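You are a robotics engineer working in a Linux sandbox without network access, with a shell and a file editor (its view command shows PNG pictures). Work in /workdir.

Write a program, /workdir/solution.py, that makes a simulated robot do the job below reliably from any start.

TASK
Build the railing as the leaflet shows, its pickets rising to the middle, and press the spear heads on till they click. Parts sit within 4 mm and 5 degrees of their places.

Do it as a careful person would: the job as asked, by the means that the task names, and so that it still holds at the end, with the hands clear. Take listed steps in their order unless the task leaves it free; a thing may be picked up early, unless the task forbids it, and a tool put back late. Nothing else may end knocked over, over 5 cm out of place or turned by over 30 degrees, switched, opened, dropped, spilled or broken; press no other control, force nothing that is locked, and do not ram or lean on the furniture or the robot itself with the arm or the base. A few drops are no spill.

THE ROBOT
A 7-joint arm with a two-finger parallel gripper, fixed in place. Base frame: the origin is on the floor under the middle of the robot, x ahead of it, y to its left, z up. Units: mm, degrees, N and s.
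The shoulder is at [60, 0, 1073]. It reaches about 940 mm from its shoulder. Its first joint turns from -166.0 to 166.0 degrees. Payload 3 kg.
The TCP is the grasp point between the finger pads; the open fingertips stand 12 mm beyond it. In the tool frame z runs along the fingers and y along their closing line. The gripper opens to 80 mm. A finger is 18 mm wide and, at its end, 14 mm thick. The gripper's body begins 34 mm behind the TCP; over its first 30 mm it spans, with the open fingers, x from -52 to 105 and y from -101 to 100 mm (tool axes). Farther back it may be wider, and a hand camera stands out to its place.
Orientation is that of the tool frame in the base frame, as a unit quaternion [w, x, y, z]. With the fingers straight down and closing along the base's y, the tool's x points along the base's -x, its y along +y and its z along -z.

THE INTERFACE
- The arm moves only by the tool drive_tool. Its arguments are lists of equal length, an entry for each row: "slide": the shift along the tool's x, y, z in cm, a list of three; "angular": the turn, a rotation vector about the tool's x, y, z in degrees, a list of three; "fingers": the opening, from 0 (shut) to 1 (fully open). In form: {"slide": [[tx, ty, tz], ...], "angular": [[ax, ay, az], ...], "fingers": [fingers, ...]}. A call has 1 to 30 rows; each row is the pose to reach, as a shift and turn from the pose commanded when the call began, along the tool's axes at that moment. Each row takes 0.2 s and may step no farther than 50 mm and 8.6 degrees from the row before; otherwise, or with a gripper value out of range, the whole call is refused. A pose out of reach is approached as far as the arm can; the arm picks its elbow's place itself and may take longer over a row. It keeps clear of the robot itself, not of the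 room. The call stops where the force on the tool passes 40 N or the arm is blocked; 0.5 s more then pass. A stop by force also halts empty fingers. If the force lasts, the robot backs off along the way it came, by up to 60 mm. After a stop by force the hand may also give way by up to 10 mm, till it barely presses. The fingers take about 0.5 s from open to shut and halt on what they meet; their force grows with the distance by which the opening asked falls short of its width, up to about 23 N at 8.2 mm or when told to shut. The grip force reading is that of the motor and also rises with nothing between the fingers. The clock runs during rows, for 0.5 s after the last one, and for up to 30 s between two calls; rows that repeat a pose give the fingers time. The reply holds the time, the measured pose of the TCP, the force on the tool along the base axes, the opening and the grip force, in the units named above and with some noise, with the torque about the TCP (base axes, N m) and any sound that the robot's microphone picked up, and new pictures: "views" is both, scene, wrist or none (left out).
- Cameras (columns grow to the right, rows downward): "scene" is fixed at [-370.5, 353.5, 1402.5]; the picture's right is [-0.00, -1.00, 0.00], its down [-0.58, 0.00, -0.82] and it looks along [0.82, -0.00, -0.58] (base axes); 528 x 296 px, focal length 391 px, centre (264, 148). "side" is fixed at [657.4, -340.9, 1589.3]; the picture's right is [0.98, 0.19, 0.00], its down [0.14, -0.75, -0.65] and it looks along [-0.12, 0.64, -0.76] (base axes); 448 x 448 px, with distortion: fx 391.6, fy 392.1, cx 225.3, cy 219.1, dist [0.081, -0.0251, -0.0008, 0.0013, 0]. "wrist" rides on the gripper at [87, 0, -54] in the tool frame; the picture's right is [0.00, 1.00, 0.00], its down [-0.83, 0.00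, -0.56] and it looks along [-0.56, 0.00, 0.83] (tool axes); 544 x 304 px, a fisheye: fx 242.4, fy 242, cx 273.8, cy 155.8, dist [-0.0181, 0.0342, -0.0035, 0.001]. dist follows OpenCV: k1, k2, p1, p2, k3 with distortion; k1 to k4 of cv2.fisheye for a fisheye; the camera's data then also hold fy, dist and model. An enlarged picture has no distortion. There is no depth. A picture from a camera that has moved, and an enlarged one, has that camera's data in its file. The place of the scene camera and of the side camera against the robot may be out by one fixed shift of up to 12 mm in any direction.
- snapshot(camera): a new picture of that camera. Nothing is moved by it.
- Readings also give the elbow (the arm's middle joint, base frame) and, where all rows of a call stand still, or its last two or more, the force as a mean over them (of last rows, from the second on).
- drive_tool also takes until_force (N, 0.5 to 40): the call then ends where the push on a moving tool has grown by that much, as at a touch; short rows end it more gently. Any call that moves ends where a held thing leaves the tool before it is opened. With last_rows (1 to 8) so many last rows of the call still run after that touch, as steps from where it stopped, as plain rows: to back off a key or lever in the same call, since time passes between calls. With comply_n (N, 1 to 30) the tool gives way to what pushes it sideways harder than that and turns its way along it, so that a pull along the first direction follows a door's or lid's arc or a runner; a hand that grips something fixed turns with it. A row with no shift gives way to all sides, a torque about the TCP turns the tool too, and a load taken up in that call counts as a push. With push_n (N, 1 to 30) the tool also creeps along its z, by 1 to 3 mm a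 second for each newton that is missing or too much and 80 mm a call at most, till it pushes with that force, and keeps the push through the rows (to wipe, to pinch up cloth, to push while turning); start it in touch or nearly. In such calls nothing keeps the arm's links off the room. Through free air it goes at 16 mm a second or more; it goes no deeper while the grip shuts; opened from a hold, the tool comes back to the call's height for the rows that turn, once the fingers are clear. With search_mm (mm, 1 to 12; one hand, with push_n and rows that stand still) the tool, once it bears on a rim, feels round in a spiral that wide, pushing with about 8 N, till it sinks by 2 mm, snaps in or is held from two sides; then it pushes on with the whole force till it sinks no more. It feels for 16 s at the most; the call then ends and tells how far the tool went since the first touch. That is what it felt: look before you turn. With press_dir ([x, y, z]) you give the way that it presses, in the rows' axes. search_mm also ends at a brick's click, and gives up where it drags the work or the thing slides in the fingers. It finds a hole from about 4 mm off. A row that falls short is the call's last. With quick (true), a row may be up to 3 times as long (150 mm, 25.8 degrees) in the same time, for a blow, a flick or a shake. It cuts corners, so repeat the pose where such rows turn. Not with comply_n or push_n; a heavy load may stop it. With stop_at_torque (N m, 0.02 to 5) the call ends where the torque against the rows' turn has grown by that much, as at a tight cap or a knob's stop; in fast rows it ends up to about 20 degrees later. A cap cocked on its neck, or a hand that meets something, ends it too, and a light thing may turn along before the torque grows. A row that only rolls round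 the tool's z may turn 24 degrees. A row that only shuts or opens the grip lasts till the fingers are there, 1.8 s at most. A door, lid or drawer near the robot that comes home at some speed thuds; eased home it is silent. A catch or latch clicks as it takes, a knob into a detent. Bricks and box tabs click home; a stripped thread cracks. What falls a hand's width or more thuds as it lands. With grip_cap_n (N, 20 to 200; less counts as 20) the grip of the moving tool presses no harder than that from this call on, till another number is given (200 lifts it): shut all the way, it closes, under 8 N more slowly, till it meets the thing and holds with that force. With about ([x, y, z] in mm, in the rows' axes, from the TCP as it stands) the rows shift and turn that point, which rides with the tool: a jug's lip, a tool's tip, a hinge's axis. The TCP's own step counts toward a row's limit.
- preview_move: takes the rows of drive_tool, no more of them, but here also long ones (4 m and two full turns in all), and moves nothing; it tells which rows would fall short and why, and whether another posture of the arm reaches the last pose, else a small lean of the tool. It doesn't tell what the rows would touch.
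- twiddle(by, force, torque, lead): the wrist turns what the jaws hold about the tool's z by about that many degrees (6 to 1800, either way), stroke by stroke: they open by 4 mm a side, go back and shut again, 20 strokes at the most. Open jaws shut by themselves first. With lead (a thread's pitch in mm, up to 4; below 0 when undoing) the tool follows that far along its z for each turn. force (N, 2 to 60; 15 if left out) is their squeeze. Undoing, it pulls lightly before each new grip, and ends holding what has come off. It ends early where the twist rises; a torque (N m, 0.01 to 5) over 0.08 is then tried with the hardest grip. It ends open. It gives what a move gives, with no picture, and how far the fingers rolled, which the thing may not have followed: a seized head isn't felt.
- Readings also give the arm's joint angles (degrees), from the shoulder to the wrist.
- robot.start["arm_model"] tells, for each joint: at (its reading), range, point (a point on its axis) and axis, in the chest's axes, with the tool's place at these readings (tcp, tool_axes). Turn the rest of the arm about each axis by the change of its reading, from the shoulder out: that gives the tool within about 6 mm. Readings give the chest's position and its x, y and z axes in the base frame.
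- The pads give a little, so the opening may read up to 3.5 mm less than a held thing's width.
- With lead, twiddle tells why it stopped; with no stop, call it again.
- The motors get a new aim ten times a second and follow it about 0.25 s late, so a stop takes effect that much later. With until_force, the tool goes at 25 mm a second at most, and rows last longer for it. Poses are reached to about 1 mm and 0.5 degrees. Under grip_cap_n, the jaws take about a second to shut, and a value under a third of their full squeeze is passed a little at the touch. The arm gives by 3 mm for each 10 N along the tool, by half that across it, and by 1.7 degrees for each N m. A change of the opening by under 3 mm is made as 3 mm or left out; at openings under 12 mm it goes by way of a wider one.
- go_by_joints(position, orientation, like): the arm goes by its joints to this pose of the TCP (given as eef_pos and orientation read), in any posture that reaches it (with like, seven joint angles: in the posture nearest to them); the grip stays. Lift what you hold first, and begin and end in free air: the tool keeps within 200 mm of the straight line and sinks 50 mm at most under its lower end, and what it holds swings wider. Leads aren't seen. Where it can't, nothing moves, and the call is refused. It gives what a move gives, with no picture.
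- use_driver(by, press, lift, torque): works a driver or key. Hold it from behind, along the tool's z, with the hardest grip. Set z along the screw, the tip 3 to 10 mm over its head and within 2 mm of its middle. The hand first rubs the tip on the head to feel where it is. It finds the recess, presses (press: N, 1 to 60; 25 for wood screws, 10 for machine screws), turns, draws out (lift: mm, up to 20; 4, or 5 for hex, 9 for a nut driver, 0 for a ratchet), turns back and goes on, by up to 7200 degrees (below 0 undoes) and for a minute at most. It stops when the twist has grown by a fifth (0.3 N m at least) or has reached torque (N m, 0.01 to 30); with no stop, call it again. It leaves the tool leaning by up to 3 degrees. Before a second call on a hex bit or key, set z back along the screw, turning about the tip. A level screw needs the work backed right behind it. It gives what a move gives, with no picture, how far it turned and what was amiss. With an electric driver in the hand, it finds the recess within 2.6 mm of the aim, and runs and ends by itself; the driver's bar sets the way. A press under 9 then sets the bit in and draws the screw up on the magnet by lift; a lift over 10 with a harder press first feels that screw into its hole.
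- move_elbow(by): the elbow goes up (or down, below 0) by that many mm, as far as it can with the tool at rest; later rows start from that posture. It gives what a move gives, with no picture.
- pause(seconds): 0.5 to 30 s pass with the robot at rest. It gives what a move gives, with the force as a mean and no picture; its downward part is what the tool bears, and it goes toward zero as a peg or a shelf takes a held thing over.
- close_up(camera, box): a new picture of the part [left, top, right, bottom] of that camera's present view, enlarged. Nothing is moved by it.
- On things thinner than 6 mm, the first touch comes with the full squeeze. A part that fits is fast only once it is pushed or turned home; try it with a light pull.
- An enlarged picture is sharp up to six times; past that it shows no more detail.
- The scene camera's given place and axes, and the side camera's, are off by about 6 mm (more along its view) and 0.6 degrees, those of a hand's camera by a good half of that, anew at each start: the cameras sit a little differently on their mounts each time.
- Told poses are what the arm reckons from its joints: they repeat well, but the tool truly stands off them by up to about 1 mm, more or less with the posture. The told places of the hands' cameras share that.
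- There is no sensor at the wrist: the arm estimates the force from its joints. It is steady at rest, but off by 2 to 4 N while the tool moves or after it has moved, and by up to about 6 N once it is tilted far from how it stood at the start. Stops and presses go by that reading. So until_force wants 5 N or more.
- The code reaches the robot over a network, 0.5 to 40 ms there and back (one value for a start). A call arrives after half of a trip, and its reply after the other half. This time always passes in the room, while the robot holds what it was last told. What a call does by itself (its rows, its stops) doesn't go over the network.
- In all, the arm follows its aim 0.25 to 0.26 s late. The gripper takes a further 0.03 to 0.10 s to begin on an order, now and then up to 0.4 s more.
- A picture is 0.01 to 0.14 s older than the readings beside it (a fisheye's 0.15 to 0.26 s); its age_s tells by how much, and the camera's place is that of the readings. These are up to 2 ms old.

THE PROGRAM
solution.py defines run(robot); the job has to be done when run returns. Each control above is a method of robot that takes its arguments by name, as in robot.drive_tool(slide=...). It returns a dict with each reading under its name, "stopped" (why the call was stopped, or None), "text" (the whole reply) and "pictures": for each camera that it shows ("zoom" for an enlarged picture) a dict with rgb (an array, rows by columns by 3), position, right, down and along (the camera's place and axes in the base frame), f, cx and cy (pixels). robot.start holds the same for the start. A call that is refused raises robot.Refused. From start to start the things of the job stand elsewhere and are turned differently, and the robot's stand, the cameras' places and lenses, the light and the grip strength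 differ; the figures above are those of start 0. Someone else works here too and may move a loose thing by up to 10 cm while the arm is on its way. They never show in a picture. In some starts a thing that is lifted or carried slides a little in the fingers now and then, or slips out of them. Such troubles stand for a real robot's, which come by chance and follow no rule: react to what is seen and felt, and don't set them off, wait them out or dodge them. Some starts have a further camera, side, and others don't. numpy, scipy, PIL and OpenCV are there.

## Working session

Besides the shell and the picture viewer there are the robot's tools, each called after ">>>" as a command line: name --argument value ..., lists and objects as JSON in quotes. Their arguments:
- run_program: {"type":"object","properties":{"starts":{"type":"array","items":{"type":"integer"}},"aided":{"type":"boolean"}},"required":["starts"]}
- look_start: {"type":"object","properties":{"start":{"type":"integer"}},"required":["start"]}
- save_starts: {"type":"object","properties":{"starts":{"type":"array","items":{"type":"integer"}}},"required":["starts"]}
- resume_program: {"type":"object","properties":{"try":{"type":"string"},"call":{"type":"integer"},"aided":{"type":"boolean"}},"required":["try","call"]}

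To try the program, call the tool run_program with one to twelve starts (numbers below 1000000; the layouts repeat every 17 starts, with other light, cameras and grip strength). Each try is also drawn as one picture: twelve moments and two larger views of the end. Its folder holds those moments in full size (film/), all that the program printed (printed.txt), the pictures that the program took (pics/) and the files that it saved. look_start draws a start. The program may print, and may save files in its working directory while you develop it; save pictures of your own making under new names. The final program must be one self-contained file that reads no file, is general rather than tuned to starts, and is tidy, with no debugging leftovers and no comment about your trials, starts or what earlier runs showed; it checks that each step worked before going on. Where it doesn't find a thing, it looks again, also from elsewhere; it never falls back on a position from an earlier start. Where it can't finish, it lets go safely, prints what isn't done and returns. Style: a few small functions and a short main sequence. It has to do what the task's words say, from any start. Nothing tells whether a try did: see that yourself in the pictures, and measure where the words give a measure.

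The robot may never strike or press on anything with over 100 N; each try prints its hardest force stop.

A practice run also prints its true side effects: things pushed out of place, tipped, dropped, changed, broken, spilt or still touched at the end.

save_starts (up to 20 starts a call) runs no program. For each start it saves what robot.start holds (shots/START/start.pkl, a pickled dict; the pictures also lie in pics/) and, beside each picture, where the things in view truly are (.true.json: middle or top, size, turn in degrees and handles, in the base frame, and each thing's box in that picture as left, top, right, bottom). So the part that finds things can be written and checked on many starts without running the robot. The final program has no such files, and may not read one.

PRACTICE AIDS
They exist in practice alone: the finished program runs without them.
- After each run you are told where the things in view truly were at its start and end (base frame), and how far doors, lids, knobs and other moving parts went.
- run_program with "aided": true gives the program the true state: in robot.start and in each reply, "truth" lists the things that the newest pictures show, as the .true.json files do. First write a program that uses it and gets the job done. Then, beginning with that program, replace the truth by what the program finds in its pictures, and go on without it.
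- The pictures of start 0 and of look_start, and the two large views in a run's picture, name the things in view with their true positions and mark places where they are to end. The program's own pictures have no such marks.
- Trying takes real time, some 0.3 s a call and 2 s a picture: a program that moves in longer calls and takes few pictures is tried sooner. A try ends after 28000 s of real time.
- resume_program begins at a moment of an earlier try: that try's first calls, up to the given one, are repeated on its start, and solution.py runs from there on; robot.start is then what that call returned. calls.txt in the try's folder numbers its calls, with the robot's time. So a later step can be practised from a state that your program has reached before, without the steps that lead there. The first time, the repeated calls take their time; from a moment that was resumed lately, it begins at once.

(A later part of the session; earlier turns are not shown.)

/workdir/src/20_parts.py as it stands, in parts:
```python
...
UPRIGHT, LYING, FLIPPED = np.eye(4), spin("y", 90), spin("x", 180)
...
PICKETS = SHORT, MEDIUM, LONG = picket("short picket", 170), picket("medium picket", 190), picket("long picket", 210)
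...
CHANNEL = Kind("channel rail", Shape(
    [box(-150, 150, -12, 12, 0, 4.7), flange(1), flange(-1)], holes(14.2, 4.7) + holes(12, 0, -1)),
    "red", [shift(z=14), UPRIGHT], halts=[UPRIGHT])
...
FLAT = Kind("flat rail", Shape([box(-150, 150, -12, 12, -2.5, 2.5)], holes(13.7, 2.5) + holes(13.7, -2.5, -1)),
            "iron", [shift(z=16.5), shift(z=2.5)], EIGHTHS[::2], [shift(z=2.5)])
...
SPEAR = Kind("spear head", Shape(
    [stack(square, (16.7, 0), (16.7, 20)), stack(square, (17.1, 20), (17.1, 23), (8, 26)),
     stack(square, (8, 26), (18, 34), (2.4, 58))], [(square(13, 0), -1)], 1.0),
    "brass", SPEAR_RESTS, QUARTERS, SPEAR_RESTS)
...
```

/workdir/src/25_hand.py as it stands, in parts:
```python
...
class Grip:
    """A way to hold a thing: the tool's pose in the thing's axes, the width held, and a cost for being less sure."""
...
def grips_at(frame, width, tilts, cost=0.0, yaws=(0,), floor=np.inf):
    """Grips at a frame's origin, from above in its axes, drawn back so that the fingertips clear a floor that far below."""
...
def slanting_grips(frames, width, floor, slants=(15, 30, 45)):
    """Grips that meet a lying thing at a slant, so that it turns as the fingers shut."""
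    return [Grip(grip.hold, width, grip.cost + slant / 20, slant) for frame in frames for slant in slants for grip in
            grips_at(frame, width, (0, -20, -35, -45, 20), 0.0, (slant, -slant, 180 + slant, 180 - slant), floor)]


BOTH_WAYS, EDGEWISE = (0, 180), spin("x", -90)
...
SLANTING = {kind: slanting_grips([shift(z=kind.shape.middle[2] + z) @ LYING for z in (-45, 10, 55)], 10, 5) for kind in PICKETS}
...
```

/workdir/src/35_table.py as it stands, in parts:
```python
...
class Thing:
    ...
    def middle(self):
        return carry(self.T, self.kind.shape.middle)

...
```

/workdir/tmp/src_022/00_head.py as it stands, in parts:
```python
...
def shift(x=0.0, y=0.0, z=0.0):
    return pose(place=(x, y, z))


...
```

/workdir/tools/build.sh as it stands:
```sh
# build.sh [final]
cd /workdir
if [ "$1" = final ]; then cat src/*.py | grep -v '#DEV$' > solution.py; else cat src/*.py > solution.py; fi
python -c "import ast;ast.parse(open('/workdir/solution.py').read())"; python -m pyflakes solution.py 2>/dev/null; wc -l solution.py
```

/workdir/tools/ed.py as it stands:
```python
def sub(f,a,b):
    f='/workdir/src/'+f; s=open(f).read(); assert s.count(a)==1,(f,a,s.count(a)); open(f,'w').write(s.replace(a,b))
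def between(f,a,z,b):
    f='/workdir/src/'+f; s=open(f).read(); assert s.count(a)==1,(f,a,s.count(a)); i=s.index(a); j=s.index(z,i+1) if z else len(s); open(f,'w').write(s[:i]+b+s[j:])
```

```bash
cd /workdir && for s in 62 84; do echo == $s; grep -v "^find\|^  found\|pic\|^rail\|^slots" runs/023_start$s/log.txt | awk '/TURN FREE/{n=9} n>0{print; n--}' | sed 's/ err \[[^]]*\]//; s/ q \[[^]]*\]//; s/mean force.*//' | cut -c1-170; done
```

```text
== 62
TURN FREE spear head 20 1.03 [  0.01  -7.48   0.98 -15.     0.     0.26]
   mv 35 66.2 [716.8 406.9 820.1] F [0.2, 0.7, -0.2] gap 79.7 0.1 
  locate spear head 0.94 [-0.03 -0.03  1.   -0.21 -0.    0.01] 
   mv 38 69.2 [717.9 407.1 820.2] F [0.8, 1.4, -0.8] gap 32.6 0.0  
   mv 39 72.3 [717.7 407.4 754.9] F [1.4, 2.7, 0.0] gap 32.6 0.0 
   mv 40 73.6 [717.8 407.2 755.7] F [1.3, 2.5, 0.3] gap 16.9 31.9  
   mv 41 75.0 [717.8 407.2 755.7] F [1.4, 2.6, 0.3] gap 28.0 0.0  
   mv 42 76.5 [717.5 407.3 820.5] F [2.7, 2.0, 0.2] gap 28.0 0.2 
   mv 43 78.0 [717.5 407.3 820.3] F [2.8, 1.9, 0.2] gap 79.9 0.1  
TURN FREE spear head 18 1.77 [  0.03  -5.43   1.46 -29.99  -0.     0.53]
   mv 46 82.2 [677.4 473.9 822.3] F [2.4, 2.8, 0.9] gap 79.9 0.0 
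  locate spear head 0.0 [  0.11 -10.81   6.03  -4.88   0.     0.09] 
   mv 49 86.5 [706.2 396.3 886.3] F [1.4, -0.5, 0.9] gap 79.9 0.0 
  locate spear head 0.0 [  0.11 -10.46   6.25  -6.11  -0.     0.11] 
   mv 52 91.4 [669.6 456.5 860.3] F [1.2, 0.2, 0.5] gap 79.9 0.1 
   mv 53 94.2 [628.  532.9 886.6] F [2.6, 0.0, 0.0] gap 79.9 0.0 
  locate spear head 0.01 [ -0.03 -11.99  -1.35  -6.54  -0.     0.11] 
   mv 56 98.2 [612.4 451.2 886.8] F [2.2, 2.2, 0.1] gap 79.9 0.0 
TURN FREE spear head 16 2.53 [  0.06  -7.68   3.18 -44.99  -0.01   0.79]
   mv 59 102.3 [801.6 187.3 822.5] F [2.6, 1.3, 0.7] gap 79.9 0.0 
  locate spear head 0.91 [ 0.13  1.08 -0.46 -0.46 -0.01  0.  ] 
   mv 62 105.1 [801.8 187.1 822.2] F [2.4, 0.9, 0.4] gap 53.1 0.0  
   mv 63 108.2 [801.5 186.4 757.1] F [3.1, 1.7, 0.1] gap 53.1 0.0 
   mv 64 109.5 [801.5 186.5 757.2] F [3.3, 1.6, -0.5] gap 26.6 31.6  
   mv 65 110.9 [801.5 186.5 757.2] F [3.3, 1.7, -0.6] gap 52.6 0.0  
   mv 66 112.4 [801.  186.4 822.1] F [1.6, -1.2, 0.7] gap 52.6 0.1 
TURN FREE spear head 22 3.13 [  0.25 -25.03  14.45 -59.99   0.     1.05]
   mv 67 114.8 [664.8 183.6 819.6] F [1.7, 0.8, -0.3] gap 52.6 0.0 
  locate spear head 0.91 [ 0.03 -1.03  0.12 -0.49  0.    0.01] TRUE [42.3 84.9  0.5] tilt 89
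   mv 70 117.7 [664.9 181.6 819.9] F [2.2, 2.0, 1.2] gap 75.6 0.1  
   mv 71 120.8 [665.2 181.6 755.3] F [1.7, 1.2, 2.0] gap 75.6 0.0 
   mv 72 122.4 [665.1 181.6 755.2] F [1.8, 1.2, 1.6] gap 16.7 31.9  
   mv 73 123.5 [665.1 181.6 755.2] F [1.7, 1.2, 1.7] gap 27.7 0.1  
   mv 74 125.0 [665.3 181.8 820.1] F [2.0, 1.8, 0.5] gap 27.7 0.1 
   mv 75 126.6 [665.5 181.9 820.2] F [2.2, 1.8, 0.7] gap 79.7 0.1  
TURN FREE flat rail 6 2.42 [ 0.  0.  0.  0.  0. 30.]
   mv 131 210.0 [190.7 546.  821.6] F [1.2, 2.5, -1.1] gap 79.7 0.1 
  locate flat rail 0.72 [ 0.86  0.64 -0.26 -0.   -0.03  0.08] TRUE [-0.3  0.6  0.6] tilt 0
   mv 134 213.0 [189.1 547.1 821.4] F [1.5, 3.2, -1.0] gap 48.7 0.0  
   mv 135 216.1 [189.7 546.9 756.8] F [0.2, 2.0, -0.7] gap 48.7 0.0 
   mv 136 217.5 [190.3 547.3 759.6] F [1.3, 1.4, 6.0] gap 0.0 25.1  
   mv 137 219.4 [190.4 547.4 760. ] F [1.4, 1.8, -0.6] gap 48.9 0.0  
   mv 138 220.9 [189.1 546.9 821.6] F [3.0, 1.0, 0.6] gap 48.9 0.0 
transfer channel rail grip 14 1.1 1.14 tops 65 65 halt [190.74 547.39 740.33]
== 84
TURN FREE spear head 3 0.96 [ 0.01  2.82  0.37 15.    0.   -0.26]
   mv 35 67.6 [ 449.6 -221.6  818.4] F [1.7, -1.4, -1.1] gap 79.7 0.0 
  locate spear head 0.92 [-0.16 -1.12  0.04 -0.88 -0.01  0.02] TRUE [ 0.3 -0.7 -0.6] tilt 89
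   mv 38 70.7 [ 450.5 -222.3  818.4] F [0.8, -1.1, -0.2] gap 33.5 0.1  
   mv 39 73.8 [ 450.8 -222.4  753.7] F [2.5, -0.3, 0.8] gap 33.5 0.1 
   mv 40 75.1 [ 450.8 -222.4  753.6] F [2.8, -0.4, 0.7] gap 16.5 22.1  
   mv 41 76.4 [ 450.7 -222.4  753.6] F [2.9, -0.4, 0.7] gap 27.5 0.0  
   mv 42 78.0 [ 450.8 -222.5  818.8] F [1.8, -0.1, -0.6] gap 27.5 0.0 
   mv 43 79.5 [ 450.8 -222.5  818.8] F [1.6, 0.0, -0.7] gap 79.6 0.1  
TURN FREE spear head 0 1.71 [  0.02  -5.45   1.46 -29.99   0.01   0.52]
   mv 46 84.2 [ 500.  -121.   818.4] F [-0.1, -1.2, -0.6] gap 79.6 0.0 
  locate spear head 0.86 [-0.12  0.71 -0.23  0.04  0.    0.  ] TRUE [21.7 87.7 -0.6] tilt 89
   mv 49 87.0 [ 499.9 -121.   818.5] F [-0.3, -1.4, -0.6] gap 40.6 0.0  
   mv 50 90.1 [ 500.3 -121.3  754.2] F [-0.8, -0.2, -0.6] gap 40.6 0.0 
   mv 51 91.6 [ 500.3 -121.3  754.3] F [-1.3, -0.4, -0.9] gap 16.7 21.6  
   mv 52 93.0 [ 500.3 -121.3  754.3] F [-1.5, -0.4, -1.2] gap 27.5 0.0  
   mv 53 94.5 [ 499.2 -120.9  818. ] F [0.0, -1.0, -1.2] gap 27.5 0.0 
   mv 54 96.0 [ 499.2 -120.9  818.3] F [0.6, -0.4, -1.5] gap 79.6 0.1  
TURN FREE spear head 0 2.39 [  0.06  -7.71   3.19 -44.99   0.     0.79]
   mv 57 100.3 [ 458.6 -373.   818.1] F [2.0, 0.3, -1.1] gap 79.6 0.1 
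  locate spear head 0.89 [-0.16  0.61 -0.5   0.62  0.01 -0.01] 
   mv 60 103.3 [ 459.6 -373.8  818.8] F [1.1, 0.4, 0.2] gap 52.5 0.0  
   mv 61 106.4 [ 460.  -373.6  753.6] F [0.0, 0.6, 0.5] gap 52.5 0.0 
   mv 62 107.7 [ 459.9 -373.5  753.4] F [-0.1, 0.7, 0.6] gap 27.4 22.0  
   mv 63 109.0 [ 460.  -373.5  753.4] F [-0.2, 0.7, 0.6] gap 53.4 0.1  
   mv 64 110.6 [ 459.6 -372.9  818.5] F [0.0, -1.3, -1.3] gap 53.4 0.0 
TURN FREE spear head 20 3.16 [  0.25 -25.03  14.45 -59.99  -0.01   1.05]
   mv 65 113.3 [ 569.7 -180.4  818.9] F [0.8, -0.9, -0.7] gap 53.4 0.1 
  locate spear head 0.9 [-0.16 -0.74 -0.96 -0.98  0.    0.01] TRUE [109.2  26.   -0.6] tilt 89
   mv 68 116.1 [ 569.1 -181.2  819. ] F [0.9, -2.1, -0.9] gap 76.3 0.1  
   mv 69 119.2 [ 569.6 -181.5  754.6] F [0.4, -1.2, 0.6] gap 76.3 0.1 
   mv 70 120.7 [ 569.6 -181.6  754.7] F [0.7, -1.2, 0.7] gap 16.7 22.2  
   mv 71 122.0 [ 569.7 -181.6  754.7] F [0.4, -1.0, 0.6] gap 27.5 0.0  
   mv 72 123.6 [ 568.5 -181.5  818.6] F [0.8, -0.8, -1.1] gap 27.5 0.2 
   mv 73 124.9 [ 568.7 -181.6  818.7] F [1.5, -0.6, -1.5] gap 79.6 0.0  
```

```bash
cd /workdir && grep -v "^find\|^  found\|pic\|^rail\|^slots" runs/023_start84/log.txt | awk '/transfer flat/{n=16} n>0{print; n--}' | sed 's/ err \[[^]]*\]//; s/ q \[[^]]*\]//; s/mean force.*//' | cut -c1-170;  cat > tmp/e.py <<'E'
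exec(open('/workdir/tools/ed.py').read())
between('25_hand.py','SLANTING = {',None,'''SLANTING = {kind: [grip for z in (-45, 10, 55) for grip in slanting_grips(shift(z=kind.shape.middle[2] + z) @ LYING, 10, 5, 45)]
            for kind in PICKETS}
SLANTING[CHANNEL], SLANTING[FLAT] = slanting_grips(UPRIGHT, 24, 0, 30), slanting_grips(UPRIGHT, 24, 2.5, 15)
SLANTING[SPEAR] = slanting_grips(shift(z=29) @ LYING, 17, 8.4, 60)


''')
between('25_hand.py','def slanting_grips','BOTH_WAYS, EDGEWISE','''def slanting_grips(frame, width, floor, most):
    """Grips that meet a lying thing at a slant of up to most, so that it turns as the fingers shut."""
    return [Grip(grip.hold, width, grip.cost + slant / 20, slant) for slant in range(15, most + 1, 15) for grip in
            grips_at(frame, width, (0, -20, -35, -45, 20), 0.0, (slant, -slant, 180 + slant, 180 - slant), floor)]


''')
E
python tmp/e.py; bash tools/build.sh
```

```text
transfer flat rail grip 14 1.41 1.11 tops 65 65 halt [507.72 501.87 741.66]
   mv 112 187.4 [440.   79.9 832.4] F [1.4, -1.4, -0.7] gap 79.7 0.0 
  locate flat rail 0.67 [ 0.17 -0.35  0.09 -0.   -0.02 -0.04] TRUE [ 0.9  0.2 -0.2] tilt 0
   mv 115 190.4 [440.8  79.2 832.2] F [1.3, -1.9, 0.6] gap 34.9 0.1  
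   mv 116 193.5 [440.4  79.8 766.9] F [0.0, -0.6, -1.5] gap 34.9 0.1 
   mv 117 194.8 [440.4  79.8 766.9] F [0.0, -0.6, -1.2] gap 24.0 21.7  
   mv 118 195.9 [440.1  80.  787.1] F [-0.6, -1.3, -4.4] gap 24.0 22.4 
   mv 119 197.1 [439.7  79.8 831.8] F [0.4, -0.5, -2.9] gap 24.0 21.8 
   mv 120 199.7 [512.8 479.6 820.3] F [-0.8, -0.5, -1.2] gap 0.0 17.3 the held thing left the tool; the commanded pose is now the measured one stopped: the held thing lef
transfer channel rail grip 14 1.21 1.13 tops 65 65 halt [557.72 176.87 739.16]
   mv 121 203.0 [495.6  83.4 832.5] F [0.4, -0.7, -0.2] gap 0.0 16.9 
  locate channel rail 0.57 [ 0.43  1.13  0.02  0.   -0.   -0.01] TRUE [-1.  -0.1 -0.9] tilt 0
   mv 124 205.8 [495.2  84.1 832.5] F [0.3, -1.5, 0.2] gap 35.0 0.1  
   mv 125 208.9 [494.8  84.  766.9] F [0.6, -2.8, -1.0] gap 35.0 0.1 
   mv 126 210.2 [494.7  84.1 767.1] F [0.0, -1.6, -0.5] gap 24.0 21.9  
   mv 127 211.4 [494.2  84.7 787.3] F [0.6, -2.9, -3.5] gap 24.0 22.2 
1803 solution.py
```

```bash
cd /workdir && bash tools/build.sh final && awk 'length>128{print FILENAME": "FNR": "length}' solution.py | wc -l; awk 'length>128{print FNR": "$0}' solution.py; python - <<'E'
import re,ast
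s=open('/workdir/solution.py').read()
t=ast.parse(s)
names=set()
for n in ast.walk(t):
    if isinstance(n,(ast.FunctionDef,ast.ClassDef)): names.add(n.name)
    if isinstance(n,ast.Name) and isinstance(n.ctx,ast.Store): names.add(n.id)
    if isinstance(n,ast.Attribute) and isinstance(n.ctx,ast.Store): names.add(n.attr)
    if isinstance(n,ast.arg): names.add(n.arg)
print([n for n in names if len(re.findall(r'\b'+n+r'\b',s))<2])
top={n.name for n in t.body if isinstance(n,(ast.FunctionDef,ast.ClassDef))}
for f in ast.walk(t):
    if isinstance(f,ast.FunctionDef):
        sh={n.id for n in ast.walk(f) if isinstance(n,ast.Name) and isinstance(n.ctx,ast.Store)}|{a.arg for a in ast.walk(f) if isinstance(a,ast.arg)}
        if sh&top: print(f.name,sh&top)
print(re.findall(r'\n{4,}',s))
E
python -m pycodestyle --max-line-length=130 solution.py 2>&1 | head -30
```

```text
1721 solution.py
11
117:         self.skin = np.vstack([thinned(np.vstack([self.corners, *dense]), 2 * step), thinned(np.vstack(faces), min(4 * step, 12))])
593:     low, high = (-np.inf, -np.inf, 1), (np.inf, -50, 15) if kind is LEAFLET else (np.inf, np.inf, 51)        # the leaflet by its front edge
603:     first, arc = (heading(centre) - 160, 140) if kind is LEAFLET else (0, 360 if kind in POINTED else 180)        # it faces the robot
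689:         patch = np.concatenate([view.flattened(np.dstack([tints(view.rgb), view.outside([])]), self.centre - (200, 200, 0), 5, 80)
696:         _, patches, stats, _ = cv2.connectedComponentsWithStats(cv2.morphologyEx(np.uint8(top), cv2.MORPH_OPEN, np.ones((3, 3))))
748:     outlines = [cv2.morphologyEx(cv2.dilate(view.outside(things), np.ones((5, 5))), cv2.MORPH_GRADIENT, np.ones((5, 5))) for view in views]
997:             near = self.cells[cell][:, (z + berth > z0) & (x + berth > x0) & (x - berth < x1) & (y + berth > y0) & (y - berth < y1)]
1038:                 if climb(side, k) is not None and self.passable(column[k] + (column[i] - column[k]) / 4, column[i], opening, held):
1075:                 drafts.append(Lane(grip.cost + low / 60 + tight / 3 + 3 * abs(tool[2, 1]), place, grip, hold, top, np.linspace(low, top, 3)))
1087:     found = [lane._replace(cost=lane.cost + costs[3 * i + k], q=q[3 * i + k]) for i, lane in enumerate(drafts) for k in range(3)]
1328:         T, support = fit(views, BASE, base.T, base.T, (1.5, 1.5, 0.5, 0.03, 0.03, 0.4), [thing for thing in self.things if thing is not base])
['run', '__iter__']
masks_for {'alike'}
lift_over {'leave'}
__init__ {'halts'}
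[]
python3.13: No module named pycodestyle
```

```bash
cd /workdir && for f in src/*.py; do awk -v f=$(basename $f) 'length>120 && !/#DEV$/{print f":"FNR": "$0}' $f; done
```

```text
10_shape.py:53:         self.skin = np.vstack([thinned(np.vstack([self.corners, *dense]), 2 * step), thinned(np.vstack(faces), min(4 * step, 12))])
20_parts.py:70: TRESTLE = Kind("trestle", Shape([box(x - 7.5, x + 7.5, -47, 47, 0, 14) for x in (-90, 90)] + [box(-90, 90, -8, 8, 0, 10)]),
25_hand.py:40:     """Grips at a frame's origin, from above in its axes, drawn back so that the fingertips clear a floor that far below."""
25_hand.py:53:             + [grip for x in (-45, -25, 30, 55) for grip in grips_at(middle @ shift(x), 10, (-25, 0), 2.5, BOTH_WAYS, floor=5)])
25_hand.py:89: SLANTING = {kind: [grip for z in (-45, 10, 55) for grip in slanting_grips(shift(z=kind.shape.middle[2] + z) @ LYING, 10, 5, 45)]
30_vision.py:42:         return np.tanh((cv2.GaussianBlur(light, (0, 0), 1.5) - cv2.GaussianBlur(light, (0, 0), 5)) / 1.5) * self.outside([])
30_vision.py:205:     colour = np.concatenate([sum(view.sample(view.colours[shade], pixels) for shade in shades) for view, pixels in shown])
30_vision.py:237:         return sum(view.match(U, shape.points[hole][mask], shape.ways[hole][mask], np.zeros((1, 3)))[0] for view, mask in shown)
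30_vision.py:248:         return sum(np.sign(inward) * view.sample(view.colours["red"], view.pixels(U, rims * (1, 1 - inward / 12, 1))).sum()
30_vision.py:270:     low, high = (-np.inf, -np.inf, 1), (np.inf, -50, 15) if kind is LEAFLET else (np.inf, np.inf, 51)        # the leaflet by its front edge
30_vision.py:280:     first, arc = (heading(centre) - 160, 140) if kind is LEAFLET else (0, 360 if kind in POINTED else 180)        # it faces the robot
30_vision.py:300:     """Poses, best first, in which a thing in any attitude, within radius of centre, would fill a space of its colour."""
30_vision.py:303:     space = np.array([np.float16(colour_map(views, pictures, corner + (0, 0, cell * k), cell, int(2 * radius / cell)) ** 2)
30_vision.py:309:         cells = (probes @ np.float32(turns.as_matrix()).transpose(0, 2, 1) + np.float32(places[:, None] - corner)) / cell
30_vision.py:311:         return filled[:50].mean(0, float) - 0.8 * filled[50:].mean(0, float) + np.minimum(cells[:, :50, 2].min(1), 0) / 4
30_vision.py:322:         new_turns = turns * Rotation.from_rotvec(rng.normal(size=places.shape) * reach / length(shape.core.std(0)[CROSSWISE]))
35_table.py:36:         patch = np.concatenate([view.flattened(np.dstack([tints(view.rgb), view.outside([])]), self.centre - (200, 200, 0), 5, 80)
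35_table.py:43:         _, patches, stats, _ = cv2.connectedComponentsWithStats(cv2.morphologyEx(np.uint8(top), cv2.MORPH_OPEN, np.ones((3, 3))))
35_table.py:45:         self.T, self.half = shift(*origin) @ shift(*np.array(middle) * cell) @ spin("z", angle), np.array(sides) * cell / 2
35_table.py:69:     score = np.hstack([sum(view.match(view.tool, points, ways, part @ view.tool[:3, :3].T) for view, points, ways in pairs)
35_table.py:95:     outlines = [cv2.morphologyEx(cv2.dilate(view.outside(things), np.ones((5, 5))), cv2.MORPH_GRADIENT, np.ones((5, 5))) for view in views]
35_table.py:109:     lengthwise, turn = max(play, min(50, sliding * kind.shape.radius / 1.6)), min(15, np.degrees(2 * play / kind.shape.radius))
35_table.py:131:             fits += [measure(views, kind, U, things, max(6.0, 4 * kind.shape.step), sliding=True) for U in both_ways(kind, T)]
35_table.py:151:     """Fits of things of a kind in any attitude, as after a fall, within radius of centre, till count of them are sure."""
45_plan.py:29:             near = self.cells[cell][:, (z + berth > z0) & (x + berth > x0) & (x - berth < x1) & (y + berth > y0) & (y - berth < y1)]
45_plan.py:45:         return self.arm_gap(q).min() > 2 and all(self.lift(tool, opening, 12, held) == 0 for tool in self.chain.tools(q))
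45_plan.py:70:                 if climb(side, k) is not None and self.passable(column[k] + (column[i] - column[k]) / 4, column[i], opening, held):
45_plan.py:94: Lane = namedtuple("Lane", "cost place grip hold top q")     # the hand comes down from top above place.T @ hold, in posture q
45_plan.py:107:                 drafts.append(Lane(grip.cost + low / 60 + tight / 3 + 3 * abs(tool[2, 1]), place, grip, hold, top, np.linspace(low, top, 3)))
45_plan.py:119:     found = [lane._replace(cost=lane.cost + costs[3 * i + k], q=q[3 * i + k]) for i, lane in enumerate(drafts) for k in range(3)]
45_plan.py:157:     tools = [hand_pose(middle, bearing, tilt) @ shift(*-focus) for bearing in range(0, 360, 20) for tilt in (-15, 10, 25)]
50_arm.py:66:             return self.move(*tools[1:5], step=15) and (self.swing(q, tries - 1) if tries else self.move(*tools[5:], step=15))
60_work.py:74:         T, support = fit(views, BASE, base.T, base.T, (1.5, 1.5, 0.5, 0.03, 0.03, 0.4), [thing for thing in self.things if thing is not base])
60_work.py:93:     """Looks the table over from above, sets the camera right by the finger pads and the bottom rail, and takes stock."""
60_work.py:112:     """Looks the table over again: forgets what is no longer where it was, and finds what is missing, also in the places."""
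60_work.py:120:         if not thing.place and measure(views, thing.kind, thing.T, work.others(thing), 2)[1] < least_support(thing.kind):
60_work.py:123:         for found in find(views, work.table, BASE, [thing for thing in work.others(base) if not thing.place], 1, fallen=False):
60_work.py:141:     fits = refits(views, kind, thing.T, others) + askew(views, work.table, kind, others, 1, below, kind.shape.radius + 80)
60_work.py:365:     """A loose part and the lanes that lead it to one of the places, the far ones first, if need be by way of the table."""
60_work.py:372:                      sorted(ways_to(work, thing, onward).items(), key=lambda entry: -entry[1].cost - onward[entry[0]].cost)}
60_work.py:403:     """Moves a part, if it can be gripped now, to where the finished railing leaves it in reach; tells whether it did."""
60_work.py:450:                 early = [thing for thing in early if thing in work.loose(thing.kind) and not bring_forward(work, thing, steps)]
```

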